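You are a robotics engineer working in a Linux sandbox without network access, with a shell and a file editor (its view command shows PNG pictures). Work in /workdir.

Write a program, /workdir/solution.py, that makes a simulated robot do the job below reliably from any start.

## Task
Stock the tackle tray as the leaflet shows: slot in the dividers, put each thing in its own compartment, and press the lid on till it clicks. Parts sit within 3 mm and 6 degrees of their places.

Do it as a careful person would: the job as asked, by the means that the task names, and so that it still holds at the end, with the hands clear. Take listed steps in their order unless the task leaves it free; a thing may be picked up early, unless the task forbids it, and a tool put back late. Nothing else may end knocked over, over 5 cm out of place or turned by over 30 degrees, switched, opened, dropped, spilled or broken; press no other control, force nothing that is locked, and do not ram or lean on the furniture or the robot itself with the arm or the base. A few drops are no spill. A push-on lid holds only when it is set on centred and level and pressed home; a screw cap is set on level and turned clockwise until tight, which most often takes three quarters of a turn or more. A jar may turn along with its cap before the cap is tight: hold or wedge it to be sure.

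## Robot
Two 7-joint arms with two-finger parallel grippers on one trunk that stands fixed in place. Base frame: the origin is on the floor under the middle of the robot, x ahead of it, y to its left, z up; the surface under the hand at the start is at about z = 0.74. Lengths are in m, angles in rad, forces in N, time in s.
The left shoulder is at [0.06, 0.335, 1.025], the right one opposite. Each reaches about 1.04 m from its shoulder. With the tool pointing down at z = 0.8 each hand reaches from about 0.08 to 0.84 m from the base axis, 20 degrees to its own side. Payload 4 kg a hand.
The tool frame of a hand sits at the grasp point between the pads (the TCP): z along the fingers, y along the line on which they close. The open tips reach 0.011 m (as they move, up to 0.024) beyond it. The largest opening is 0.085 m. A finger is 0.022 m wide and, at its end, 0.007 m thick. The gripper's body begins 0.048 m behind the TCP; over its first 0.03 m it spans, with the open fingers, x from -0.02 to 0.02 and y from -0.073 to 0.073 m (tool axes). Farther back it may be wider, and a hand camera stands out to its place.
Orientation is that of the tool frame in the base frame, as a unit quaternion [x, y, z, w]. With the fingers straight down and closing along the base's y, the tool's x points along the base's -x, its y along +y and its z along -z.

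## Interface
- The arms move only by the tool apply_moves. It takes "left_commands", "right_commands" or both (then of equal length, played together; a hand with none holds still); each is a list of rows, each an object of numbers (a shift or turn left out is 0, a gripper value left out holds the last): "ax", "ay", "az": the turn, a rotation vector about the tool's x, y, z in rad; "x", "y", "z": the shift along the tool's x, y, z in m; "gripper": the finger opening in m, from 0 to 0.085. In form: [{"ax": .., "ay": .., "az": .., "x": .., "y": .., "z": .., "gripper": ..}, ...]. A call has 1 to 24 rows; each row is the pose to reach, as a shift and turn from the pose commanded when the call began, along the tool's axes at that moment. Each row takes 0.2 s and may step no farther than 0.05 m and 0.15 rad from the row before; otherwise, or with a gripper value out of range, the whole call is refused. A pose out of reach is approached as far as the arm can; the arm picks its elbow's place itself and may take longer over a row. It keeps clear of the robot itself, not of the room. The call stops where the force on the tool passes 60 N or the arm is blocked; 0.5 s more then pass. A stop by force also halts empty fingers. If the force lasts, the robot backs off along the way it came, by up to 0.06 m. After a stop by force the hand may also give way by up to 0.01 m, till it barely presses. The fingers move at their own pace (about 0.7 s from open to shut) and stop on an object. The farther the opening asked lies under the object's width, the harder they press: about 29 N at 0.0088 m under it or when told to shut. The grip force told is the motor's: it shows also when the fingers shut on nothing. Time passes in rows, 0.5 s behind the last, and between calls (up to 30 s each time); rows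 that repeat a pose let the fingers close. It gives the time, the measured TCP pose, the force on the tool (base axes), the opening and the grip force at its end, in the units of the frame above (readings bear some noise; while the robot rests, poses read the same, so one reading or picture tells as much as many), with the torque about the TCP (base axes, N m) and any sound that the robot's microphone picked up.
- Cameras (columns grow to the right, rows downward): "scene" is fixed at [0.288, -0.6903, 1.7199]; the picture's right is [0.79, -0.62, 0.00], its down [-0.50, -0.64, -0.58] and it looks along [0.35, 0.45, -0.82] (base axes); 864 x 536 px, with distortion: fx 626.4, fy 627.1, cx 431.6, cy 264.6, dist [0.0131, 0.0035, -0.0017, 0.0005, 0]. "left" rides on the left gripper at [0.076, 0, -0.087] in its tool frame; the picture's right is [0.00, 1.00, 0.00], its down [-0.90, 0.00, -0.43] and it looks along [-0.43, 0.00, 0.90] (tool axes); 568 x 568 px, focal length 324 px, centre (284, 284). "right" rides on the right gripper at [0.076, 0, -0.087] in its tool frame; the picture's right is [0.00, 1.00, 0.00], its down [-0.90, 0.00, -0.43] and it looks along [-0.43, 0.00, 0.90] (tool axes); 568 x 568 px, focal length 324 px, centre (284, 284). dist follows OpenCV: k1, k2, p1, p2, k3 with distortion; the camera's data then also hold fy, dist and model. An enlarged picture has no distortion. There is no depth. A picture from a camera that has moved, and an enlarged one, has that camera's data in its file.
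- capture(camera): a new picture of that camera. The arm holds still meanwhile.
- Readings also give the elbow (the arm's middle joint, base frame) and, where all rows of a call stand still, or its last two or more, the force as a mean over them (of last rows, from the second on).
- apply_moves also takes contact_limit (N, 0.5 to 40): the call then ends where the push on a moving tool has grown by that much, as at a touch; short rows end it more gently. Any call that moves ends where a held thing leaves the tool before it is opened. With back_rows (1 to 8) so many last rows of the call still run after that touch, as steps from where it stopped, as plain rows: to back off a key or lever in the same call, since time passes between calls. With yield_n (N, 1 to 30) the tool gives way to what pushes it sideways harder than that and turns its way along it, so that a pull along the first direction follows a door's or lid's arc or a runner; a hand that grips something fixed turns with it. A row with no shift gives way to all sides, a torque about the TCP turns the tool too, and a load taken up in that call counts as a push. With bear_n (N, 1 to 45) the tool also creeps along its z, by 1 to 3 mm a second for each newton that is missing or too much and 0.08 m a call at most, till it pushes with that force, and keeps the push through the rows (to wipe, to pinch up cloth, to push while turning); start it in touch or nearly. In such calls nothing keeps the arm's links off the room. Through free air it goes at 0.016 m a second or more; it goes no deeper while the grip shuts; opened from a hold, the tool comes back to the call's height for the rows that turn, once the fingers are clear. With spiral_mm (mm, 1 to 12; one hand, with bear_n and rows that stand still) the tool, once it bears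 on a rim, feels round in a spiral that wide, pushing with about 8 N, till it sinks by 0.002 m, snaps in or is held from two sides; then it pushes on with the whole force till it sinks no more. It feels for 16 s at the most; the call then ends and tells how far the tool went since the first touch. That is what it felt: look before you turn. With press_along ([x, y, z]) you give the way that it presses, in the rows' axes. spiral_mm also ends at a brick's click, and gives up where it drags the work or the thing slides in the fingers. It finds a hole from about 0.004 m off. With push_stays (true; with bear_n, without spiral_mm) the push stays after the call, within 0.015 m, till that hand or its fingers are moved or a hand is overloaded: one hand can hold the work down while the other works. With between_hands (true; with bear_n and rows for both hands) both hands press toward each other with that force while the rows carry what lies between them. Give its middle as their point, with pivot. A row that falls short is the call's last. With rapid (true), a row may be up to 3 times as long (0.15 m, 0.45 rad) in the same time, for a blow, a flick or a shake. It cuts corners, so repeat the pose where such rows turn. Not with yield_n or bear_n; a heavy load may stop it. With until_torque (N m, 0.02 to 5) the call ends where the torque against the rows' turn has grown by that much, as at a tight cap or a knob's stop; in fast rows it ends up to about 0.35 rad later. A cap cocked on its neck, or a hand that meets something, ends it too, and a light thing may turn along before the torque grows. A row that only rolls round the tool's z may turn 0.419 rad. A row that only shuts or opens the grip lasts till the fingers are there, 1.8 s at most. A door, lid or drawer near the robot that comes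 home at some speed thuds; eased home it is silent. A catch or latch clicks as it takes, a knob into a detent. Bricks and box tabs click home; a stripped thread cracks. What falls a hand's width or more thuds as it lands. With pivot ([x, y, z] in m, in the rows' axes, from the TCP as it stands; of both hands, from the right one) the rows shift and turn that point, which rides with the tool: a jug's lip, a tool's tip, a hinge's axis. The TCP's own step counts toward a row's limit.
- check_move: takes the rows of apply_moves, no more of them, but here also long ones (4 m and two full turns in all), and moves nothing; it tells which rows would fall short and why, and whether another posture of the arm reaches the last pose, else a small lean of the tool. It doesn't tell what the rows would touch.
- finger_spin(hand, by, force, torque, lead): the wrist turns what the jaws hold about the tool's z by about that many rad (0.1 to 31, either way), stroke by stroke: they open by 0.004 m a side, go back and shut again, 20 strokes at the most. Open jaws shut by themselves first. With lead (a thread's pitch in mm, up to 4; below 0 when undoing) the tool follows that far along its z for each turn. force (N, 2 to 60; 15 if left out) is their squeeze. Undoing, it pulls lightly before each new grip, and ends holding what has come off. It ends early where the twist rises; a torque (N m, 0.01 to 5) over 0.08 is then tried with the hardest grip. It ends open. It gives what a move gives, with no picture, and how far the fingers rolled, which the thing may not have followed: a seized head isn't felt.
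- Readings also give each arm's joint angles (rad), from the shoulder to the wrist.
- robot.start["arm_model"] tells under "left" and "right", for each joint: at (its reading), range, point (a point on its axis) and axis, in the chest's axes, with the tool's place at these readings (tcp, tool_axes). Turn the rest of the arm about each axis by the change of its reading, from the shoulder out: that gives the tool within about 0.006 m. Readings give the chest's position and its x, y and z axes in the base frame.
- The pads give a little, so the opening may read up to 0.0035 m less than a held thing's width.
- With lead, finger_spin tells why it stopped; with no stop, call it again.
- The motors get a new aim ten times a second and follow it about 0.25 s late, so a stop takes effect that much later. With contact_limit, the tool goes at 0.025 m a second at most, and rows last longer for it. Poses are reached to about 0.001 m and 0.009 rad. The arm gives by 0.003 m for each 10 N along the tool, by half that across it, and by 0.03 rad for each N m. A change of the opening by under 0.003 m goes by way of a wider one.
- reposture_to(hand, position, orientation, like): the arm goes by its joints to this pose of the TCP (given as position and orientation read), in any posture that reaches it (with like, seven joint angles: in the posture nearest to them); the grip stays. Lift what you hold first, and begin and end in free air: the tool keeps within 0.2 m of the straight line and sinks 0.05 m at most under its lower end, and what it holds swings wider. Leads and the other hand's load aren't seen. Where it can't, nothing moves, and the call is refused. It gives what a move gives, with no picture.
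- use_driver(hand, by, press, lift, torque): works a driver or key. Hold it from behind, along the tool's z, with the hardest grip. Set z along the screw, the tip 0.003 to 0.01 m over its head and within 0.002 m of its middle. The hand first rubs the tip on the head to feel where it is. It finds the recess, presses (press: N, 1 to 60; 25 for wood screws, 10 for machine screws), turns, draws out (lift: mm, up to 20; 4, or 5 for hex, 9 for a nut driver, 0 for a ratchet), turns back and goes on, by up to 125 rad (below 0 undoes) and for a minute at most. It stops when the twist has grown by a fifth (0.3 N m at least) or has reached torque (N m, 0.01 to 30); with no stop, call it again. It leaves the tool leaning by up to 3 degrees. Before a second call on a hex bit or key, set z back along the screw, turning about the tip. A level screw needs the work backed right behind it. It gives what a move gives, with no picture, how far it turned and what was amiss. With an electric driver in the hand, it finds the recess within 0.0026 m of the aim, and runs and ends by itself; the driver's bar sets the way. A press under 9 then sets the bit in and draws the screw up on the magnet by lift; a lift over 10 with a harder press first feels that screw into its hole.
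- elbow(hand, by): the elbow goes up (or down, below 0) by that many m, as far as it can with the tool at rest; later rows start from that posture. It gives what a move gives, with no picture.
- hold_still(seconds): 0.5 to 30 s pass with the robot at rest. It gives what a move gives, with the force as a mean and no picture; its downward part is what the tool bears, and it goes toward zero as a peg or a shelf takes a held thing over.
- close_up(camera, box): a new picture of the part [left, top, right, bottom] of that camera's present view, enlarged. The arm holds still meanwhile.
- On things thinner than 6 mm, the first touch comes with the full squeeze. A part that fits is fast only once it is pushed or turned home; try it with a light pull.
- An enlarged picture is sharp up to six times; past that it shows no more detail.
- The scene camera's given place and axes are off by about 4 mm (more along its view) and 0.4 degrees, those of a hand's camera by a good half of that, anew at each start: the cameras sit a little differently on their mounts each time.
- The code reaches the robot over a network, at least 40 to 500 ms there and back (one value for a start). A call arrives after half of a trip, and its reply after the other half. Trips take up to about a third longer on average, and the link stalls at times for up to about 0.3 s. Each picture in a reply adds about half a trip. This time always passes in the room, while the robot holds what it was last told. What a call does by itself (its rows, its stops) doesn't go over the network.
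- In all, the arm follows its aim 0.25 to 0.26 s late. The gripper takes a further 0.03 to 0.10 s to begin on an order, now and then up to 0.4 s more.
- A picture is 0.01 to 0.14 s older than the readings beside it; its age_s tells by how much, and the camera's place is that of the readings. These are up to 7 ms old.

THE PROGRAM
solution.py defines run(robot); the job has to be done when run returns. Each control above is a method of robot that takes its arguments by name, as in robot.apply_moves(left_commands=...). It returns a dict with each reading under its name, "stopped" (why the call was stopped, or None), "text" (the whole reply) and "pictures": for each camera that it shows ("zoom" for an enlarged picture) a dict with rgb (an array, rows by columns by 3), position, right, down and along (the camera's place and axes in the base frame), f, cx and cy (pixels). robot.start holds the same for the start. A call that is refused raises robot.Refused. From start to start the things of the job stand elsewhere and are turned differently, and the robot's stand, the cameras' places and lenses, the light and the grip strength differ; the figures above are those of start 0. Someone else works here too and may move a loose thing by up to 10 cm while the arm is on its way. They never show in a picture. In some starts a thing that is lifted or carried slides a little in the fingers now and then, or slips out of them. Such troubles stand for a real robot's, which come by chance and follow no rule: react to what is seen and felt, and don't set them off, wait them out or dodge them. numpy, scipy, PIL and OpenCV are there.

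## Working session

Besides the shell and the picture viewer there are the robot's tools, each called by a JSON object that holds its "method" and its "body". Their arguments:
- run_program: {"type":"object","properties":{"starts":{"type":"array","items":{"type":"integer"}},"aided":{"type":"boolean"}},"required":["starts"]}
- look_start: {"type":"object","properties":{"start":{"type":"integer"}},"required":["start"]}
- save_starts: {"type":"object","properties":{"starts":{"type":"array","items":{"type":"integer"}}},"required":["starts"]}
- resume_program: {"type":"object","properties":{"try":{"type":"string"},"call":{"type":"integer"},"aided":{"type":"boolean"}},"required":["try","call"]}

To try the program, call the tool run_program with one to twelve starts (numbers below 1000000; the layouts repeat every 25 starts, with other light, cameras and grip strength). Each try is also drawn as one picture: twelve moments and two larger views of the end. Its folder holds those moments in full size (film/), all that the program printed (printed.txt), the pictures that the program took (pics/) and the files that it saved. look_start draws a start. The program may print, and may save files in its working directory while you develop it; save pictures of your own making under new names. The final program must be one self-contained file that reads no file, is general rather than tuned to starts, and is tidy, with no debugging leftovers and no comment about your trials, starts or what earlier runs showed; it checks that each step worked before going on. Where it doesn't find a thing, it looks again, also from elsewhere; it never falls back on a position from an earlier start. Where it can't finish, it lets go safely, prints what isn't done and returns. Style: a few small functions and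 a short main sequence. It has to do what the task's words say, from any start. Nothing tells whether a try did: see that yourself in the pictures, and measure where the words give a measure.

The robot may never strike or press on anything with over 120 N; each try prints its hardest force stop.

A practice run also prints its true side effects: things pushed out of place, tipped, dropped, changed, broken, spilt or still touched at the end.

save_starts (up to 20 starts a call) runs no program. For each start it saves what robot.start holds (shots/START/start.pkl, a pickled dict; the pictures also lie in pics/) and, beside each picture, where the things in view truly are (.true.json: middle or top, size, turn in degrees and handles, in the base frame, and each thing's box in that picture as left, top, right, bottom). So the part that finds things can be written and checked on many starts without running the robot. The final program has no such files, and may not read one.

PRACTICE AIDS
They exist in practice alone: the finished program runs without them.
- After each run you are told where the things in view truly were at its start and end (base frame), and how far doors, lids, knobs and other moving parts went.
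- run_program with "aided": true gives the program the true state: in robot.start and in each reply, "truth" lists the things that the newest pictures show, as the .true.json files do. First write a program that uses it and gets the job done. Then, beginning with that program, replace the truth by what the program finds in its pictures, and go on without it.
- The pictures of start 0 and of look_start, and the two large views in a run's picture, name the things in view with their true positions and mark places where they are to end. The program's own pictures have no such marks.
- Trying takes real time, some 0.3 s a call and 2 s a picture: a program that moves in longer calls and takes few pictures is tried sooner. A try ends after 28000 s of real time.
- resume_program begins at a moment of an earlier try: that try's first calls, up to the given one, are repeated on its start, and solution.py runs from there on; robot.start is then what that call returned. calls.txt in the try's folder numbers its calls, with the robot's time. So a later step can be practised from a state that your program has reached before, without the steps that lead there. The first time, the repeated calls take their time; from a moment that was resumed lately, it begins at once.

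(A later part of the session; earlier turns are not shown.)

```bash
cd /workdir && cat src/f_move.py
```

```text
# ---------------------------------------------------------------- moving the tackle

LANE_GAP = 0.028                  # the widest opening at which the fingers go freely into a lane
ALLEY = TRAY_HALF + 0.028         # how far from the tray's middle things are carried round it


class Relief:
    """Heights of all that a hand has to clear when it moves one thing."""

    def __init__(self, tackle, thing):
        tray, self.grid = tackle.bench.tray, tackle.grid
        ground = self.grid.fill(tackle.ground.copy(), placed(tray, TRAY_RIM), RIM)
        for other in {thing, *tackle.things}:
            if other is thing or other.houses(tray, thing.pose):
                self.grid.fill(ground, placed(tray, other.compartment), FLOOR)
        for ribs in placed(tray, RIBS):
            self.grid.fill(ground, ribs, RIM)
        self.solid = np.maximum(ground, tackle.heights(set(tackle.things) - {thing}))
        self.roomy = morph(np.maximum(self.solid, tackle.clutter * np.float32(MAT + 0.012)), cv2.MORPH_DILATE, 11)

    def overlap(self, poses, gap):
        """How far the hand would have to rise to clear what is solid, and to have room to spare."""
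        boxes = np.array(hand_boxes(gap))
        parts = [(boxes[:, None] + boxes[:, :, None]) / 2, np.linspace(boxes[2:4, ::2], boxes[2:4, 1::2], 7),
                 np.linspace(boxes[:2, 1::4], boxes[:2, 3::4], 5), np.linspace(boxes[2:4, 1::4], boxes[2:4, 3::4], 9)]
        points = np.unique(np.concatenate([part.reshape(-1, 3) for part in parts]).round(4), axis=0)
        points = points @ poses[:, :3, :3].transpose(0, 2, 1) + poses[:, None, :3, 3]
        return [np.maximum((self.grid.read(heights, points) - points[..., 2]).max(1) + 0.0012, 0) for heights in (self.solid, self.roomy)]

    def sweep(self, poses, gap, width):
        """The same for fingers that shut from the gap to that width."""
        return np.max([self.overlap(poses, step) for step in np.linspace(gap, width, 2 + int((gap - width) / 0.015))], axis=0)

    def distances(self):
        """From either shoulder to each cell."""
        return np.array([np.linalg.norm((self.grid.points(0) - shoulder)[..., :2], axis=2) for shoulder in SHOULDER.values()])

    def way_out(self, thing):
        """The short, unobstructed way along the ground that gives a thing the most room, within reach."""
        corners = placed(thing.pose, thing.shape.hull)
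        free = self.roomy < corners[:, 2].min() + 0.006
        room = self.grid.cell * (np.minimum(ndimage.distance_transform_edt(free), 30) - 5 * ndimage.distance_transform_edt(~free))
        merit = room - 2 * np.maximum(self.distances().min(0) - 0.8, 0)
        return max(np.pad(0.025 * COMPASS, ((0, 0), (0, 1))),
                   key=lambda way: sum(self.grid.read(merit, corners + part * way).sum() for part in (0.3, 0.6, 1)))

    def free_spot(self):
        """A point of the mat with room round it, in reach of both arms."""
        points = self.grid.points(MAT)
        room = ndimage.distance_transform_edt(abs(self.roomy - MAT) < 0.001) * self.grid.cell
        stretch = self.distances().max(0)
        merit = np.minimum(room, 0.07) - 0.02 * stretch - 2 * np.maximum(stretch - 0.68, 0)
        return points[np.unravel_index(merit.argmax(), merit.shape)]


@dataclass
class Move:
    cost: float
    arm: Arm
    gap: float
    pick: np.ndarray
    put: np.ndarray


def attitudes(heading):
    """Tool axes for headings all round, with every lean across and along the fingers."""
    angles = itertools.product(heading + np.arange(24) * np.pi / 12, np.linspace(-0.45, 0.45, 19), np.linspace(-1, 1, 21))
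    return Rotation.from_euler("ZXY", list(angles)).as_matrix() @ attitude(0)


def awkwardness(arm, poses):
    return 2 * poses[:, 2, 0] ** 2 + 5 * poses[:, 2, 1] ** 2 + 20 * np.maximum(arm.stretch(poses) - 0.7, 0)


def grasps(arm, relief, shape, point, axes, gap):
    """The tool poses that can straddle a shape's grip point, raised clear of what lies around, and their costs."""
    poses = pinch(point + shape.depth * axes[:, :, 2], axes, shape.width)
    poses = poses[arm.serves(poses)]
    lift, roomy = relief.sweep(poses, gap, shape.width)
    poses[:, 2, 3] += lift
    loss = (lift[:, None] * abs(poses[:, 2, :3]) / [0.01, 0.003, shape.depth]).max(1)      # of the pads' hold on the point
    costs = 5 * loss ** 2 + np.minimum(roomy - lift, 0.015) / 0.006 + awkwardness(arm, poses) + 0.02 * arm.roll(poses) ** 2
    return poses[loss < 0.9], costs[loss < 0.9]


def picks(bench, arm, relief, thing):
    """The ways for an arm to take a thing: tool poses, costs and openings, cheapest first."""
    shape, point, found = thing.shape, thing.grip, []
    axis, gaps = thing.pose[:3, 2 if shape.round else 0], shape.width + np.array([0.004, 0.008, 0.014] + [0.026, 0.044] * (not shape.round))
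    if bench.in_tray(thing.pose):
        aside = between(bench.tray, frame(point))[0]
        point = point + np.clip(LANE * round(aside / LANE) - aside, -0.002, 0.002) * bench.tray[:3, 0]
        gaps[0] = min(gaps[0], max(LANE_GAP, shape.opening - 0.002))
    axes = attitudes(bearing(axis if abs(axis[2]) < 0.998 else bench.tray[:, 0]))
    body = (placed(thing.pose, skin(shape.hull, 150)[:, :3]) - point) @ axes
    breadth = 2 * (abs(body[..., 1]) * (abs(body[..., 0]) < 0.012)).max(1)       # of what comes between the fingers
    for gap in gaps:
        square = (abs(axes[:, :, 1] @ axis) < 0.07) | (breadth < gap - 0.005) & (not shape.round)
        poses, costs = grasps(arm, relief, shape, point, axes[square], gap)
        costs += 0.008 / max(gap - shape.width, 0.004) + 35 * (gap - shape.width) + 12 * abs(poses[:, :3, 1] @ axis)
        costs += 0.3 * min(thing.moves, 3) * CHANCE.random(len(costs))
        found.append((poses, costs, np.full(len(costs), gap)))
    poses, costs, gaps = map(np.concatenate, zip(*found))
    best = np.argsort(costs)[:1500]
    return poses[best], costs[best], gaps[best]


def moves_into_tray(arm, relief, thing, place, poses, costs, gaps):
    """The best ways to lay the thing straight into its place, the fingers closing across the lane."""
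    holds = np.linalg.inv(thing.pose) @ poses
    for side in (1, -1):
        spin = wrap(side * np.pi / 2 - bearing(holds[:, :, 1]))
        puts = place @ frame(axes=turn(spin[:, None] * Z)) @ holds
        fits = arm.serves(puts) & (relief.overlap(puts, min(thing.shape.width, 0.024))[0] < 0.003)
        total = costs + 10 * awkwardness(arm, puts) + 0.5 * (puts[:, 1, 0] * arm.shoulder[1] < 0)
        total = np.where(fits & (thing.shape.round | (abs(spin) < 0.07)), total, np.inf)
        best = total.argmin()
        yield Move(total[best], arm, gaps[best], poses[best], puts[best])


def moves_onto_mat(arm, relief, thing, spot, poses, costs, gaps):
    """The best way to lay the thing on the free spot, as near to right way up as one move can bring it."""
    shape = thing.shape
    point = spot + (shape.grip[2] - shape.hull[:, 2].min()) * Z
    puts, put_costs = grasps(arm, relief, shape, point, attitudes(0), shape.width + 0.006)
    length = np.ptp(shape.hull[:, 0])
    beds = point + np.linspace(-0.6, 0.6, 7)[:, None, None] * length * unit(np.cross(Z, puts[:, :3, 1]))
    put_costs += 4 * (abs(relief.grid.read(relief.roomy, beds) - MAT) > 0.001).sum(0)
    held = np.linalg.inv(poses) @ thing.pose
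    ahead, aside, up = (held[:, :3, k] @ puts[:, 2, :3].T for k in range(3))
    if shape.round:
        amiss = 15 * np.arctan2(np.hypot(ahead, aside), up)
    else:
        pitch = np.arctan2(abs(ahead), np.hypot(aside, up))
        amiss = 15 * np.arctan2(abs(aside), up) + 17 * pitch + 1 - held[:, :3, 0] @ puts[:, 1, :3].T
    total = costs[:, None] + put_costs + amiss + 2 * thing.moves + 3
    if total.size:
        pick, put = np.unravel_index(total.argmin(), total.shape)
        rise = max(MAT - foot(shape, puts[put] @ held[pick]), -0.003)
        yield Move(total.min(), arm, gaps[pick], poses[pick], shifted(puts[put], rise * Z))


def moves_for(bench, relief, thing, spot=None):
    for arm in (bench.left, bench.right):
        ways = picks(bench, arm, relief, thing)
        if len(ways[0]):
            yield from moves_into_tray(arm, relief, thing, bench.tray @ thing.place, *ways)
            if spot is not None:
                yield from moves_onto_mat(arm, relief, thing, spot, *ways)


def plan(tackle, thing):
    """The cheapest move that brings the thing into its place or nearer to that, if there is any."""
    bench, relief = tackle.bench, Relief(tackle, thing)
    spot = relief.free_spot()
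    handy = replace(thing, pose=frame(spot - thing.shape.hull[:, 2].min() * Z, thing.place[:3, :3]))
    onward = min([30] + [move.cost for move in moves_for(bench, relief, handy)])       # saved by going straight in
    moves = [replace(move, cost=move.cost - onward * bench.in_tray(move.put)) for move in moves_for(bench, relief, thing, spot)]
    print('  plan',[(m.arm.side[0],round(float(m.cost),1)) for m in moves],'spot',spot,round(onward,1))
    return min((move for move in moves if move.cost < np.inf), key=lambda move: move.cost, default=None)


def track(views, thing, expected, leeway):
    """The thing's pose near the expected one, and how well it agrees with the views."""
    def prior(poses):
        steps = np.linalg.inv(expected) @ poses
        steps = np.c_[steps[:, :3, 3], Rotation.from_matrix(steps[:, :3, :3]).as_rotvec()] / leeway
        return 0.03 * np.log1p(steps ** 2).sum(1)

    poses = np.r_[expected[None], jiggled(expected[None], 2 * np.array(leeway), 300)]
    pose, agreement = search(views, thing.shape, thing.colour, poses, leeway, prior, 20)
    print('  track',[v.n for v in views],between(expected,pose)*[1e3,1e3,1e3,57.3,57.3,57.3],agreement.ravel());note('track',thing.name,views,pose)
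    return pose, agreement.mean()


def pick_up(bench, thing, move, width):
    """Take the thing, after a last look from just above it; gives its pose in the tool's frame."""
    arm, inside = move.arm, bench.in_tray(thing.pose)
    bench.make_way(arm, thing.pose[:3, 3])
    hover = nudged(move.pick, [0, 0, -0.045 if inside else -0.03, 0, 0, 0])
    arm.travel(hover, gap=move.gap)
    arm.home_in(hover)
    if not inside:
        pose, agreement = track([arm.snap()], thing, thing.pose, [0.002] * 3 + [0.03] * 3)
        if (agreement < 0.35 or apart(pose, thing.pose)[0] > 0.004) and not thing.doubted:
            thing.doubted = True
            raise Trouble(f"the {thing.name} has moved")
    thing.doubted = False
    arm.take(move.pick, width)
    print('  took',round(arm.gap*1e3,1),between(move.pick,arm.pose)*1e3,arm.force)
    return centred(np.linalg.inv(arm.pose) @ thing.pose)


def centred(held):
    """The pads draw what they hold to the middle between them."""
    return shifted(held, -held[1, 3] * Y)


def aim_at_place(bench, thing, move, held):
    """Measure how the thing sits in the fingers; gives the tool pose that lays it in its place."""
    arm = move.arm
    views = bench.two_views(arm, (arm.pose @ held)[:3, 3], 0.15)
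    pose, _ = track(views, thing, arm.pose @ held, [0.003] * 3 + [0.06] * 3)
    held, place = centred(np.linalg.inv(arm.pose) @ pose), bench.tray @ thing.place
    laid = move.put @ held
    amiss = swing(laid[:3, 2], Z) if thing.shape.round else turn_of(place @ np.linalg.inv(laid))
    put = move.put @ frame(axes=turn(np.clip(amiss @ move.put[:3, :3], [-0.02, -0.2, -0.1], [0.02, 0.2, 0.1])))
    put = shifted(put, (place - put @ held)[:3, 3])
    if thing.shape is POT:        # the fingers cannot follow it down, so it drops the last bit
        put[2, 3] = RIM + tip_length(arm.gap) - 0.004
    return put


def bring_round(bench, arm, thing, goal):
    """Carry a thing round the tray and in by its own lane, not over the other compartments."""
    start, (x, y) = arm.aim, between(bench.tray, arm.aim)[:2]
    if thing.lane < 0:
        corners = [(-ALLEY[0], ALLEY[1])] * int(x > -ALLEY[0] and y > TRAY_HALF[1]) + [(-ALLEY[0], thing.place[1, 3])]
    else:
        corners = [(-ALLEY[0], ALLEY[1])] * int(x < 0 and y < TRAY_HALF[1]) + [(thing.place[0, 3], ALLEY[1])]
    if bench.in_tray(start) or x > -TRAY_HALF[0] and y < TRAY_HALF[1]:
        return arm.travel(goal)
    points = np.r_[start[None, :3, 3], placed(bench.tray, np.pad(corners, ((0, 0), (0, 1)))), goal[None, :3, 3]] * [1, 1, 0]
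    run = np.r_[0, np.cumsum(np.linalg.norm(np.diff(points, axis=0), axis=1))]
    angles = arm.angles(start) + np.outer(np.minimum(run / run[-2], 1), arm.angles(goal) - arm.angles(start))
    route = [frame(point + (TRAVEL - 0.015) * Z, attitude(angle[0], angle[1:])) for point, angle in zip(points, angles)]
    arm.move(*map(arm.eased, route), goal)


def lay_in_tray(bench, thing, move, held):
    arm = move.arm
    bring_round(bench, arm, thing, shifted(move.put, 0.052 * Z))
    for _ in range(3):
        put = aim_at_place(bench, thing, move, held)
        arm.move(shifted(put, 0.045 * Z), pace=0.005)
        arm.home_in(shifted(put, 0.045 * Z), 0.0005)
        if arm.lower(put, -0.004) < 0.006:
            arm.home_in(shifted(put, 0.004 * Z))
            arm.lower(put, 0.002)
        print('  laid',(arm.pose-put)[:3,3]*1e3,arm.force,round(arm.gap*1e3,1),extra(arm))
        if (arm.pose - put)[2, 3] < 0.006:
            thing.pose = bench.tray @ thing.place
            return arm.release(thing.shape.opening)
        arm.move(shifted(arm.aim, (put[2, 3] + 0.052 - arm.aim[2, 3]) * Z), pace=0.008)
    raise Trouble(f"the {thing.name} does not go down into its compartment")


def lay_on_mat(bench, thing, move, held):
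    arm = move.arm
    bench.make_way(arm, move.put[:3, 3])
    arm.travel(shifted(move.put, 0.02 * Z))
    if arm.lower(move.put, 0.008) > 0.01:
        raise Trouble("something lies in the way on the mat")
    print('  staged',(arm.pose-move.put)[:3,3]*1e3,arm.force,round(arm.gap*1e3,1))
    thing.pose = arm.pose @ held
    arm.release(arm.gap + 0.009)


def carry(bench, thing, move, width):
    held = pick_up(bench, thing, move, width)
    try:
        (lay_in_tray if bench.in_tray(move.put) else lay_on_mat)(bench, thing, move, held)
    except Slip:
        thing.pose = move.arm.pose @ held
        thing.pose[2, 3] = MAT + 0.01
        raise


def drag(tackle, thing, host):
    """Press the finger tips on a thing's back and draw it into the host's place, or with no host into the open."""
    shape, arm, relief, ways = thing.shape, tackle.bench.arm_for(thing.grip), Relief(tackle, thing), []
    target = tackle.bench.tray @ host.place if host else shifted(thing.pose, relief.way_out(thing))
    angle = 0 if shape.round else wrap(2 * (bearing(target[:, 0]) - bearing(thing.pose[:, 0]))) / 2
    top = np.r_[thing.grip[:2], placed(thing.pose, shape.hull)[:, 2].max()]
    way = (target[:3, 3] + turn(angle * Z) @ (top - thing.pose[:3, 3]) - top) * [1, 1, 0]
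    axis = np.cross(Z, unit(way)) if shape.round else thing.pose[:3, 0]
    axes = attitudes(bearing(tackle.bench.tray[:, 0] if shape.round else axis))
    breadth = min(shape.width, 2 * np.ptp(shape.hull[:, 2]))
    for gap, offset in [(share * breadth, 0) for share in (0.7, 0.5, 0.3)] + [(0, offset) for offset in (0, 0.003, 0.006)]:
        poses = pinch(top + offset * unit(way) - low_corner(axes), axes, gap)
        poses = poses[arm.serves(poses) & (abs(poses[:, 2, 1]) < 0.25)]
        costs = np.dot((1000, 200), relief.overlap(poses, gap)) + 10 * awkwardness(arm, poses) + 3 * abs(poses[:, :3, 1] @ axis)
        ways += zip(costs + 100 * (offset - gap) + 0.02 * arm.roll(poses) ** 2, itertools.repeat(gap), poses)
    if not ways:
        raise Trouble(f"the {thing.name} is out of reach")
    cost, gap, pose = min(ways, key=lambda way: way[0])
    arm.travel(shifted(pose, 0.025 * Z), gap=gap)
    arm.home_in(shifted(pose, 0.025 * Z))
    arm.feel(shifted(pose, -0.012 * Z), limit=2, pace=0.002)
    print('  drag',arm.side,round(cost,1),gap,att(pose),way*1e3,round(np.degrees(angle),1),(arm.pose-pose)[:3,3]*1e3,arm.force)
    with suppress(Slip):          # the robot may take the thing for one that it holds
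        if (arm.pose - pose)[2, 3] < 0.006:
            goal = shifted(spun(arm.pose, angle), way)
            arm.slide(goal)
            print('  dragged',(arm.pose-goal)[:3,3]*1e3,arm.force)
        arm.move(arm.eased(shifted(arm.aim, 0.04 * Z)), pace=0.008, rest=0)


def advance(tackle, thing, patience):
    """Look at a thing and make one move with it, unless it is in its place or a move costs more than the patience."""
    bench = tackle.bench
    if thing.pose is None or not tackle.inspect(thing):
        return tackle.seek(thing)
    host = next((other for other in tackle.things if other.houses(bench.tray, thing.pose)), None)
    thing.measure(bench.tray)
    if host is thing: print('  error',round(thing.error[0]*1e3,1),round(np.degrees(thing.error[1]),1),between(bench.tray@thing.place,thing.pose)*[1e3,1e3,1e3,57.3,57.3,57.3])
    if host is thing and ((thing.error < 0.85 * TOLERANCE).all() or thing.corrections > 7):
        thing.done = True
        return
    thing.corrections += host is thing
    move = plan(tackle, thing)
    thing.waits = not bench.in_tray(thing.pose) and (move.cost if move else np.inf) > patience
    if thing.waits:
        return
    thing.moves += 1
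    lies_flat = host is thing and thing.pose[2, 2] > np.cos(0.85 * TOLERANCE[1]) and thing.error[1] < np.pi / 2
    if move and (thing.shape is SINKER or not lies_flat):
        print('  move',move.arm.side,round(move.cost,1),round(move.gap,3),'pick',att(move.pick),'put',att(move.put))
        carry(bench, thing, move, thing.shape.width)
    else:
        drag(tackle, thing, host)


def stow(tackle, thing, patience):
    """Work on one thing until it is in its place or had better wait for more room."""
    thing.waits = False
    for spent in range(10):
        if thing.done or thing.waits or thing.searches > 6:
            return
        print(thing.name,patience,spent,'t',round(max(tackle.bench.left.reply['t'],tackle.bench.right.reply['t'])),clock())
        tackle.bench.attempt(advance, tackle, thing, patience - 2 * spent, tries=1)


def stock(tackle):
    """Bring the things into their places, the easy ones first. After any mishap, look them all over again."""
    bench = tackle.bench
    if not bench.attempt(tackle.chart):
        return
    for _ in range(3):
        mishaps = bench.mishaps
        for thing in tackle.things:
            thing.done = False
        for patience, thing in itertools.product((12, 27, np.inf), reversed(tackle.things)):
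            stow(tackle, thing, patience)
        if bench.mishaps == mishaps:
            return
```

```bash
cd /workdir && cat src/d_shape.py src/e_find.py
```

```text
# ---------------------------------------------------------------- what things look like

# A paint's direction in the plane of log(red/green) and log(blue/green), its spread (degrees) and least strength.
HUES = {"red": (-5, 14, 0.45), "pink": (34, 23, 0.3), "blue": (100, 62, 0.38), "yellow": (-84, 18, 0.45), "teal": (155, 20, 0.3),
        "green": (-138, 24, 0.48), "orange": (-38, 17, 0.75), "peach": (-30, 22, 0.35),
        "mat": (-148, 40, 0.12), "wood": (-42, 25, 0.25)}


def soft(value):
    return np.clip(0.5 + value, 0, 1).astype(np.float32)


def morph(image, operation, size):
    size = int(size) // 2 * 2 + 1
    return cv2.morphologyEx(image, operation, cv2.getStructuringElement(cv2.MORPH_ELLIPSE, (size, size)))


def paint_map(rgb, paint, scale):
    """How much each pixel looks like the paint, from 0 to 1; scale is in pixels per mm."""
    logs = np.log(cv2.GaussianBlur(rgb, (0, 0), max(0.6, 0.25 * scale)) + 6)
    light, chroma = logs.max(2), logs[..., 0] - logs[..., 1] + 1j * (logs[..., 2] - logs[..., 1])
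    if paint in HUES:
        hue, spread, least = HUES[paint]
        chroma = chroma * np.exp(-1j * np.radians(hue))
        likeness = soft(3 * (chroma.real / least - 1)) * soft((spread - abs(np.angle(chroma, deg=True))) / 6)
        return morph(likeness, cv2.MORPH_CLOSE, 3 * scale)
    if paint == "spot":
        return soft(morph(light, cv2.MORPH_BLACKHAT, 5 * scale) - 0.6)
    if paint == "edges":
        return soft(5 * morph(light, cv2.MORPH_GRADIENT, 5 * scale) - 1)
    if paint == "brass":
        golden = np.maximum(-chroma.imag - 0.9 * abs(chroma.real), 0)
        return morph(soft(7 * morph(golden, cv2.MORPH_TOPHAT, 3 * scale) - 1), cv2.MORPH_DILATE, 3 * scale)
    grey = soft((0.16 - abs(chroma - 0.02 - 0.02j)) / 0.12)
    light = light - np.median(light)
    if paint == "lead":
        return 0.6 * grey + 0.4 * soft(-2.5 * light - 0.6)
    return np.maximum(grey * soft(2 * light + 1), soft(3 * (logs.min(2) - np.median(logs.max(2))) - 0.5))


def lathe(profile, sides=24):
    """Corners of a body turned about z, from its profile of (z, radius) in mm."""
    angles = np.arange(sides) * 2 * np.pi / sides
    return 1e-3 * np.array([(r * np.cos(a), r * np.sin(a), z) for z, r in profile for a in angles])


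def ball(radius):
    return lathe([(radius * np.cos(a), radius * np.sin(a)) for a in np.linspace(0.15, np.pi - 0.15, 11)])


def skin(corners, count):
    """Samples of a convex body's surface: rows of point and normal, the normal as long as the sample's area."""
    middle, half = (corners.max(0) + corners.min(0)) / 2, np.ptp(corners, axis=0) / 2
    z, angle = np.linspace(1, -1, 2 * count + 1)[1::2], 2.39996 * np.arange(count)
    rays = half * np.c_[np.sqrt(1 - z * z) * np.cos(angle), np.sqrt(1 - z * z) * np.sin(angle), z]
    planes = ConvexHull(corners - middle).equations
    nearness = rays @ planes[:, :3].T / -planes[:, 3]
    normals, reach = planes[nearness.argmax(1), :3], 1 / nearness.max(1, keepdims=True)
    areas = 4 * np.pi / count * half.prod() * reach ** 2 / (rays * normals).sum(1, keepdims=True)
    return np.c_[middle + rays * reach, normals * areas]


@dataclass
class Shape:
    """A thing in its own frame, as it is to lie in the tray: z up, and x along it toward its head."""
    hull: np.ndarray
    patches: list                 # (paint, surface samples, weight); paint None is the thing's own colour
    grip: np.ndarray              # where the fingers take it
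    depth: float                  # how far their tips go past that point
    width: float                  # across the fingers
    opening: float                # at which the fingers let it go without wedging in its lane
    steady: bool                  # whether it rights itself from a slight tilt
    round: bool = True


def lure(profile, thickness, spot, eye, bill, grip, depth, opening):
    """A lure on its flank, with a white belly and bill toward y, and a dark spot and an eye on either side."""
    def pair(middle, radii):
        dome = skin(ball(1) * radii, 40)[:20] + 1e-3 * np.r_[middle, 0, 0, 0]
        return np.r_[dome, dome * [1, 1, -1, 1, 1, -1]]

    radius = max(ring[1] for ring in profile)
    hull = lathe(profile, 16)[:, ::-1] * [1, 1, thickness / 2 / radius]
    body = skin(hull, 600)
    belly = unit(body[:, 4:])[:, 0]
    plate = 1e-3 * np.array([(x, y + side, z * up) for x, y, z in bill for side in (-0.7, 0.7) for up in (-1, 1)])
    patches = [(None, body[belly < 0.7], 1), ("white", body[belly > 0.8], 1),
               ("white", skin(plate, 60), 2), ("edges", skin(ball(1.5) + plate[2:].mean(0), 20), 25),
               ("spot", np.r_[pair(*spot), pair(eye, (1.2, 1.2, 0.4))], 12), ("brass", pair(eye, (2.6, 2.6, 0.8)), 3)]
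    return Shape(hull, patches, grip * X, depth, 2e-3 * radius, opening, steady=thickness < 1.5 * radius, round=False)


def bobber():
    body, button = skin(ball(14.5), 500), skin(ball(3.3) + 0.0145 * Z, 120)
    patches = [(None, body[:250], 1), ("white", body[250:], 0.5), ("white", button[:45], 4)]
    return Shape(ball(14.5), patches, grip=0 * Z, depth=0.0063, width=0.029, opening=0.030, steady=False)


def sinker():
    hull = lathe([(-10, 8.5), (-8.7, 9.9), (-7, 10.4), (0, 9.2), (7, 7.2), (13.5, 3.3)])
    patches = [(None, skin(hull, 400), 1), ("brass", skin(ball(2) + 0.016 * Z, 40), 8)]
    return Shape(hull, patches, grip=-0.002 * Z, depth=0.007, width=0.0205, opening=0.025, steady=True)


def pot():
    cap, body = lathe([(4.2, 16.45), (10, 16.45), (10.8, 15.8)]), lathe([(-11, 15.3), (4.2, 15.8)])
    top, rest = skin(cap, 600), skin(body, 400)
    patches = [(None, top[unit(top[:, 3:])[:, 2] > -0.5], 1), ("white", rest[unit(rest[:, 3:])[:, 2] < 0.5], 0.5)]
    return Shape(np.r_[cap, body], patches, grip=0.008 * Z, depth=0.005, width=0.033, opening=0.04, steady=True)


def plate():
    """A divider that lies on its face."""
    hull = DIVIDER[:, [0, 2, 1]]
    return Shape(hull, [(None, skin(hull, 1200), 0.75)], grip=0 * Z, depth=0.001, width=0.0573, opening=0.0655, steady=True, round=False)


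MINNOW = lure([(-52, 1.6), (-38, 4.8), (-28, 6.5), (-18, 7.8), (-8, 8.8), (6, 9.5), (22, 9), (32, 7.9), (42, 5.6), (49, 1.8)],
              thickness=16.4, spot=[(14.3, -1.9, 7.9), (2.3, 1.2, 0.1)], eye=(40.3, -2.1, 6.2),
              bill=[(46.3, 3.5, 3.3), (55.3, 8, 5.2)], grip=0.004, depth=0.007, opening=0.023)
CRANKBAIT = lure([(-31.6, 2), (-18, 7.5), (-8, 10.8), (0, 12.5), (6, 13), (12, 12.3), (17, 10.5), (22, 7.3), (25.5, 2.5)],
                 thickness=18, spot=[(5.7, -2.7, 8.6), (1.4, 1.8, 0.1)], eye=(20.6, -2.4, 7.2),
                 bill=[(23.7, 4.7, 4), (33.2, 9.3, 7)], grip=0.0135, depth=0.0057, opening=0.028)
BOBBER, SINKER, POT, PLATE = bobber(), sinker(), pot(), plate()


class Evidence:
    """What one view says for and against poses of a shape near a point."""

    def __init__(self, view, shape, colour, point):
        self.shape, self.inverse, self.focal = shape, np.linalg.inv(view.pose), np.float32(view.focal)
        scale = 1e-3 * view.focal / np.linalg.norm(point - view.pose[:3, 3])
        length = int(1e3 * np.ptp(shape.hull, axis=0).max() * scale)
        side = length + int(70 * scale)
        corner = np.round(view.project(point) - side / 2)
        window = np.indices((side, side)).T + corner
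        rgb, free = sample(view.rgb, window), sample(view.free, window).astype(np.float32)
        self.centre, self.patches = (view.centre - corner).astype(np.float32), []
        for paint, samples, weight in shape.patches:
            likeness = paint_map(rgb, paint or colour, scale)
            likeness = (likeness - np.maximum(0.4, cv2.blur(likeness, (2 * length,) * 2))) * free
            self.patches.append((cv2.GaussianBlur(weight * likeness, (0, 0), 0.4 * scale), samples.astype(np.float32)))
        logs = cv2.GaussianBlur(np.log(rgb + 10), (0, 0), max(0.7, 0.4 * scale))
        slope = np.stack(np.gradient(logs, axis=(1, 0)), -1) * scale
        slope = np.take_along_axis(slope, (slope ** 2).sum(3, keepdims=True).argmax(2, keepdims=True), 2)[:, :, 0]
        self.slope = (slope / (np.linalg.norm(slope, axis=2, keepdims=True) + 0.15) * free[..., None]).astype(np.float32)

    def pixels(self, local, points):
        points = points.astype(np.float32) @ local[:, :3, :3].transpose(0, 2, 1) + local[:, None, :3, 3]
        return points[..., :2] * (self.focal / points[..., 2:]) + self.centre

    def agreement(self, poses):
        """For each pose, how well the paints and the outline agree with the view; each is about 1 at best."""
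        local = (self.inverse @ poses).astype(np.float32)
        eye = -unit((local[:, None, :3, 3] @ local[:, :3, :3])[:, 0])
        paint = sum((sample(likeness, self.pixels(local, samples[:, :3])) * np.maximum(eye @ samples[:, 3:].T, 0)).sum(1)
                    for likeness, samples in self.patches)
        hull = self.pixels(local, self.shape.hull)
        rim = np.take_along_axis(hull, (COMPASS @ hull.transpose(0, 2, 1)).argmax(2)[..., None], 1)
        sides = np.roll(rim, -1, 1) - rim
        edge = sum(abs((sample(self.slope, rim + k * sides)[..., ::-1] * sides) @ np.float32([1, -1])).sum(1) for k in (0.17, 0.5, 0.83))
        return paint / (0.45 * np.ptp(self.shape.hull, axis=0)[:2].prod()), edge / (2.2 * np.linalg.norm(sides, axis=2).sum(1))


COMPASS = np.float32([(np.cos(a), np.sin(a)) for a in np.arange(32) * np.pi / 16])
CHANCE = np.random.default_rng(0)


def jiggled(poses, spread, count):
    """So many random variations of each pose, most of them small."""
    steps = CHANCE.normal(size=(len(poses) * count, 6)) * CHANCE.random((len(poses) * count, 6)) ** 2 * spread
    return np.repeat(poses, count, 0) @ frame(steps[:, :3], turn(steps[:, 3:]))


def search(views, shape, colour, poses, spread, prior, rounds=30):
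    """Climb from the poses to the one that agrees best with the views; gives it and its agreement with each."""
    evidence = [Evidence(view, shape, colour, poses[:, :3, 3].mean(0)) for view in views]

    def merit(poses):
        return np.mean([sum(one.agreement(poses)) for one in evidence], axis=0) / 2 - prior(poses)

    values = merit(poses)
    for part in np.linspace(0, 1, rounds):
        keep = np.argsort(-values)[:int(40 * 0.06 ** part)]
        poses, values, count = poses[keep], values[keep], 240 // len(keep)
        tried = jiggled(poses, np.multiply(spread, 0.15 ** part), count)
        merits = merit(tried)
        best = merits.reshape(-1, count).argmax(1) + count * np.arange(len(keep))
        better = merits[best] > values
        poses[better], values[better] = tried[best[better]], merits[best[better]]
    pose = poses[values.argmax()]
    return pose, np.array([one.agreement(pose[None]) for one in evidence])[..., 0]


def foot(shape, poses):
    """The height of a shape's lowest point."""
    return poses[..., 2, 3] + (poses[..., 2, :3] @ shape.hull.T).min(-1)


def search_lying(views, shape, colour, point, ground=(TABLE, FLOOR), rounds=30):
    """The pose of a thing that lies near the point, any way up, on ground between two heights."""
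    count = 1200
    rolls = CHANCE.uniform(-np.pi, np.pi, (count, 1)) * (np.arange(count)[:, None] % 3 > 0)
    poses = frame(point + CHANCE.normal(size=(count, 3)) * 0.005, turn(CHANCE.uniform(-np.pi, np.pi, (count, 1)) * Z) @ turn(rolls * X))
    poses[:, 2, 3] += CHANCE.uniform(*ground, count) - foot(shape, poses)
    steadiness = 0.05 if shape.steady and np.ptp(ground) < 0.002 else 0.01

    def prior(poses):
        height, tilt = foot(shape, poses), np.arccos(np.clip(poses[:, 2, 2], -1, 1))
        afloat = abs(height - np.clip(height, ground[0] - 0.001, ground[1] + 0.001))
        return np.minimum(30 * afloat, 0.25) + steadiness * np.minimum(tilt / 0.12, 1)

    pose, agreement = search(views, shape, colour, poses, [0.005] * 3 + [0.6, 0.3, 0.3], prior, rounds)
    if shape.round or len(views) < 2:
        return pose, agreement
    # A lure has much the same outline when it is rolled over or turned end for end.
    turns = Rotation.from_euler("ZX", list(itertools.product((0, np.pi), np.arange(24) * np.pi / 12))).as_matrix()
    poses = np.r_[pose[None], jiggled(pose @ frame(axes=turns), [0.005, 0.001, 0.001, 0.2, 0.02, 0.02], 15)]
    return search(views, shape, colour, poses, [0.002] * 3 + [0.3, 0.05, 0.05], prior, 15)


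# ---------------------------------------------------------------- finding the tackle

# Spots to look at, from the tray's middle.
BESIDE_TRAY = [(-0.3, -0.02), (-0.2, 0.1), (-0.35, 0.26), (-0.2, 0.34), (0.02, 0.32), (0.08, 0.16)]
ELSEWHERE = [(0.14, 0.42), (-0.1, 0.5), (0, -0.06), (-0.18, -0.14)]


@dataclass(eq=False)
class Thing:
    name: str
    shape: Shape
    colour: str
    lane: int
    span: tuple                   # the slots between which its compartment lies
    pose: np.ndarray = None       # where it was last seen or put
    error: np.ndarray = None      # how far it was then shifted and turned from its place
    searches: int = 0
    moves: int = 0
    corrections: int = 0
    doubted: bool = False         # whether the last look before gripping it missed it
    waits: bool = False           # whether it is left until its neighbours are out of the way
    done: bool = False

    @property
    def compartment(self):
        """The corners of its compartment, in the tray's frame."""
        ends = np.clip(SLOT * np.array(self.span) + (0.001, -0.001), WALL - TRAY_HALF[1], TRAY_HALF[1] - WALL)
        return box(((WALL - LANE) / 2, ends[0], FLOOR - RIM), ((LANE - WALL) / 2, ends[1], FLOOR - RIM)) + self.lane * LANE * X

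    @property
    def place(self):
        """Its pose in the tray's frame: in the middle of its compartment, head to the left."""
        return frame(self.compartment.mean(0) - self.shape.hull[:, 2].min() * Z, turn(np.pi / 2 * Z))

    @property
    def grip(self):
        """The point at which the fingers take it; a pot is taken by whichever end is up."""
        return placed(self.pose, self.shape.grip * (self.pose[2, 2] if self.shape is POT else 1))

    def houses(self, tray, pose):
        return (abs(between(tray, pose)[:2] - self.place[:2, 3]) < np.ptp(self.compartment, axis=0)[:2] / 2).all()

    def covers(self, point):
        if self.pose is None:
            return False
        rim = cv2.convexHull(np.float32(placed(self.pose, self.shape.hull)[:, :2]))
        return cv2.pointPolygonTest(rim, point[:2].tolist(), True) > -0.006

    def measure(self, tray):
        shift, angle = between(tray @ self.place, self.pose).reshape(2, 3)
        self.error = np.linalg.norm([shift * [1, 1, 0], swing(Z, self.pose[:3, 2]) if self.shape.round else angle], axis=1)


def leaflet():
    return [Thing("blue minnow", MINNOW, "blue", 1, (0, 3)), Thing("pink minnow", MINNOW, "pink", 1, (-3, 0)),
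            Thing("red crankbait", CRANKBAIT, "red", 0, (1, 3)), Thing("yellow crankbait", CRANKBAIT, "yellow", 0, (-1, 1)),
            Thing("green crankbait", CRANKBAIT, "green", 0, (-3, -1)),
            Thing("first bobber", BOBBER, "red", -1, (2, 3)), Thing("second bobber", BOBBER, "red", -1, (1, 2)),
            Thing("first sinker", SINKER, "lead", -1, (0, 1)), Thing("second sinker", SINKER, "lead", -1, (-1, 0)),
            Thing("split shot pot", POT, "lead", -1, (-2, -1)), Thing("swivel pot", POT, "blue", -1, (-3, -2))]


def bare_map(view, paint):
    """Where a view shows the bare mat, or the bare wood."""
    return paint_map(view.rgb, paint, 0) * (1 - np.max([paint_map(view.rgb, other, 1) for other in ("green", "yellow", "red")], axis=0))


def sightings(view, grid, where, shape, colour):
    """Likely poses of one kind of thing in a wide view, each with its agreement and how it stands out from the bench."""
    points, size, spots = grid.points(MAT + 0.008), 0.3 * shape.width / grid.cell, []
    for paint, most in ((colour, 6), ("white", 2))[:1 + (shape is POT or shape is BOBBER)]:      # these are white underneath
        likeness = sample(paint_map(view.rgb, paint, 1), view.project(points))
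        response = (cv2.GaussianBlur(likeness, (0, 0), size) - cv2.GaussianBlur(likeness, (0, 0), 2.5 * size)) * view.shows(points)
        peaks = np.argwhere(where & (response > 0.12) & (response == ndimage.maximum_filter(response, int(0.03 / grid.cell))))
        spots += sorted(map(tuple, peaks), key=lambda peak: -response[peak])[:most]
    bare = np.maximum(bare_map(view, "mat"), bare_map(view, "wood"))
    for pose, agreement in (search_lying([view], shape, colour, points[spot], rounds=12) for spot in spots):
        rim, inward = outline(view, pose, shape.hull)
        outside, inside = (sample(bare, view.project(placed(pose, rim)) + step * inward).mean() for step in (-5, 4))
        yield pose, agreement.mean(), outside - inside


class Tackle:
    """The things to be stocked, and a map of the bench round them."""

    def __init__(self, bench):
        self.bench, self.things, self.mistaken = bench, leaflet(), []
        self.origin = bench.tray[:3, 3] * [1, 1, 0]
        self.grid = Grid(self.origin + 0.1 * Y, np.array([0.36, 0.56]))
        self.mat, self.wood = np.zeros((2, *self.grid.shape), np.uint8)     # where they were seen bare
        self.ground = self.clutter = None

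    def chart(self):
        """Look the bench over, if that has not been done yet."""
        if self.ground is None:
            self.survey(BESIDE_TRAY, tray_too=False)

    def survey(self, spots, least=0.4, tray_too=True):
        """Look at spots of the bench for the things whose whereabouts are unknown."""
        views = []
        for x, y in spots:
            arm, point = self.bench.left if y > 0.02 else self.bench.right, self.origin + (x, y, MAT)
            self.bench.make_way(arm, point)
            arm.face(point, 0.32, slant=-0.2)
            views.append(arm.snap())
        self.map_ground(views)
        extent = morph(self.mat, cv2.MORPH_DILATE, 100) | morph(self.wood, cv2.MORPH_DILATE, 50)
        tray = self.grid.fill(np.zeros_like(extent), placed(self.bench.tray, 1.15 * TRAY_RIM), 1)
        self.assign(views, [extent > tray] + [tray > 0] * tray_too, least)
        self.clutter[morph(self.heights(self.things), cv2.MORPH_DILATE, 25) > 0] = 0

    def seek(self, thing):
        """Look for a thing round where it was last, then all over the bench."""
        last, thing.pose = thing.pose, None
        thing.searches += 1
        if last is not None:
            self.mistaken.append((thing.shape, last))
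            self.survey([last[:2, 3] - self.origin[:2]], least=0.55)
        if thing.pose is None:
            self.survey(CHANCE.normal(BESIDE_TRAY + ELSEWHERE, 0.02))

    def map_ground(self, views):
        """Chart the table, the mat, the rack and the leaflet; whatever else hides wood or mat is clutter."""
        grid = self.grid
        for view, (paint, bare, z) in itertools.product(views, (("mat", self.mat, MAT), ("wood", self.wood, TABLE))):
            seen = (sample(bare_map(view, paint), view.project(grid.points(z))) > 0.5) & view.shows(grid.points(z))
            bare |= morph(seen.astype(np.uint8), cv2.MORPH_OPEN, 15)
        points, pieces = grid.points(TABLE), ndimage.label(self.mat)[0]
        self.ground = grid.fill(np.float32(points[..., 2]), points[pieces == np.bincount(pieces[pieces > 0]).argmax()], MAT)
        self.clutter = morph(1 - np.where(self.ground > (TABLE + MAT) / 2, self.mat, self.wood), cv2.MORPH_OPEN, 7)
        self.ground = morph(self.ground, cv2.MORPH_DILATE, 5)
        for pose in self.bench.rack:
            grid.fill(self.ground, placed(pose, HOLDER), MAT + 0.012)
        large = points[morph(self.clutter, cv2.MORPH_OPEN, 70) > 0] - self.origin
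        behind = large[(large[:, 0] > 0.125) & (large[:, 0] < 0.26) & (abs(large[:, 1] - 0.22) < 0.12)]
        foot_x = behind[:, 0].min(initial=0.26)
        left_y = behind[behind[:, 0] < foot_x + 0.05, 1].max(initial=0.1) + 0.005
        for step in range(8):     # the leaflet leans back
            grid.fill(self.ground, self.origin + box((foot_x + 0.012 * step, -0.3, 0), (0.36, left_y, 0)), RIM + 0.033 * step)
        print('  leaflet',foot_x,left_y,[v.n for v in views])

    def heights(self, things):
        heights = np.zeros(self.grid.shape, np.float32)
        for corners in (placed(thing.pose, thing.shape.hull) for thing in things if thing.pose is not None):
            self.grid.fill(heights, corners, corners[:, 2].max())
        return heights

    def assign(self, views, regions, least):
        """Give each lost thing the best sighting that no other thing accounts for."""
        leads = [(self.merit(thing, *sighting), sighting[0], thing)
                 for thing, view, region in itertools.product(self.things, views, regions) if thing.pose is None
                 for sighting in sightings(view, self.grid, region, thing.shape, thing.colour)]
        for merit, pose, thing in sorted(leads, key=lambda lead: -lead[0]):
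            if merit > least and thing.pose is None and not any(other.covers(pose[:3, 3]) for other in self.things):
                thing.pose = pose
                print('  sighted',thing.name,round(merit,2),show(pose))

    def merit(self, thing, pose, agreement, contrast):
        """How much a sighting counts. A large thing goes before a small one that fits a part of it."""
        refuted = sum(shape is thing.shape and apart(pose, old)[0] < 0.02 for shape, old in self.mistaken)
        contrast = 0.3 if self.bench.in_tray(pose) else contrast
        return agreement + 0.4 * (contrast - 0.5) + 4 * (thing.shape.width - 0.025) - 0.08 * refuted

    def ground_under(self, thing):
        """The lowest and the highest ground on which the thing may be lying."""
        if self.bench.in_tray(thing.pose):
            return FLOOR, FLOOR
        points = np.r_[thing.shape.hull, skin(thing.shape.hull, 50)[:, :3]]
        heights = self.grid.read(self.ground, placed(thing.pose, points + 0.006 * unit(points)))
        return min(heights.min(), MAT), min(heights.max(), MAT + 0.012)

    def inspect(self, thing):
        """Measure a thing's pose in two close views; tells whether it is there."""
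        point, views = thing.pose[:3, 3], []
        arm, inside = self.bench.arm_for(point), self.bench.in_tray(thing.pose)
        twists = np.array([1.57, -1.57]) - bearing(point - arm.shoulder) if inside else np.array([1.9, -1.9])
        for twist in sorted(twists, key=lambda twist: -twist * arm.roll(arm.aim)):
            arm.face(point, 0.19, twist, -0.27 if inside else -0.35)
            views.append(arm.snap(point, np.ptp(thing.shape.hull, axis=0).max() + 0.08))
        pose, agreement = search_lying(views, thing.shape, thing.colour, point, self.ground_under(thing))
        if agreement.mean() < 0.75 and thing.colour != "lead":       # it may have come to rest on top of something
            perched = search_lying(views, thing.shape, thing.colour, point, (MAT, RIM))
            if perched[1].mean() > agreement.mean() + 0.1:
                pose, agreement = perched
        print('  inspect',arm.side,[v.n for v in views],show(pose),'tilt',round(tilt(pose)),'moved',(pose-thing.pose)[:3,3]*1e3,agreement.ravel());note('inspect',thing.name,views,pose)
        if agreement.mean() < 0.52 or agreement[:, 1].mean() < 0.66:
            return False
        thing.pose = pose
        if inside:
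            self.bench.tray = self.bench.refit_tray(*views)
            for twin in self.things:
                if twin.shape is thing.shape and twin.colour == thing.colour and not twin.done and twin.houses(self.bench.tray, pose):
                    thing.span, twin.span = twin.span, thing.span
        return True
```

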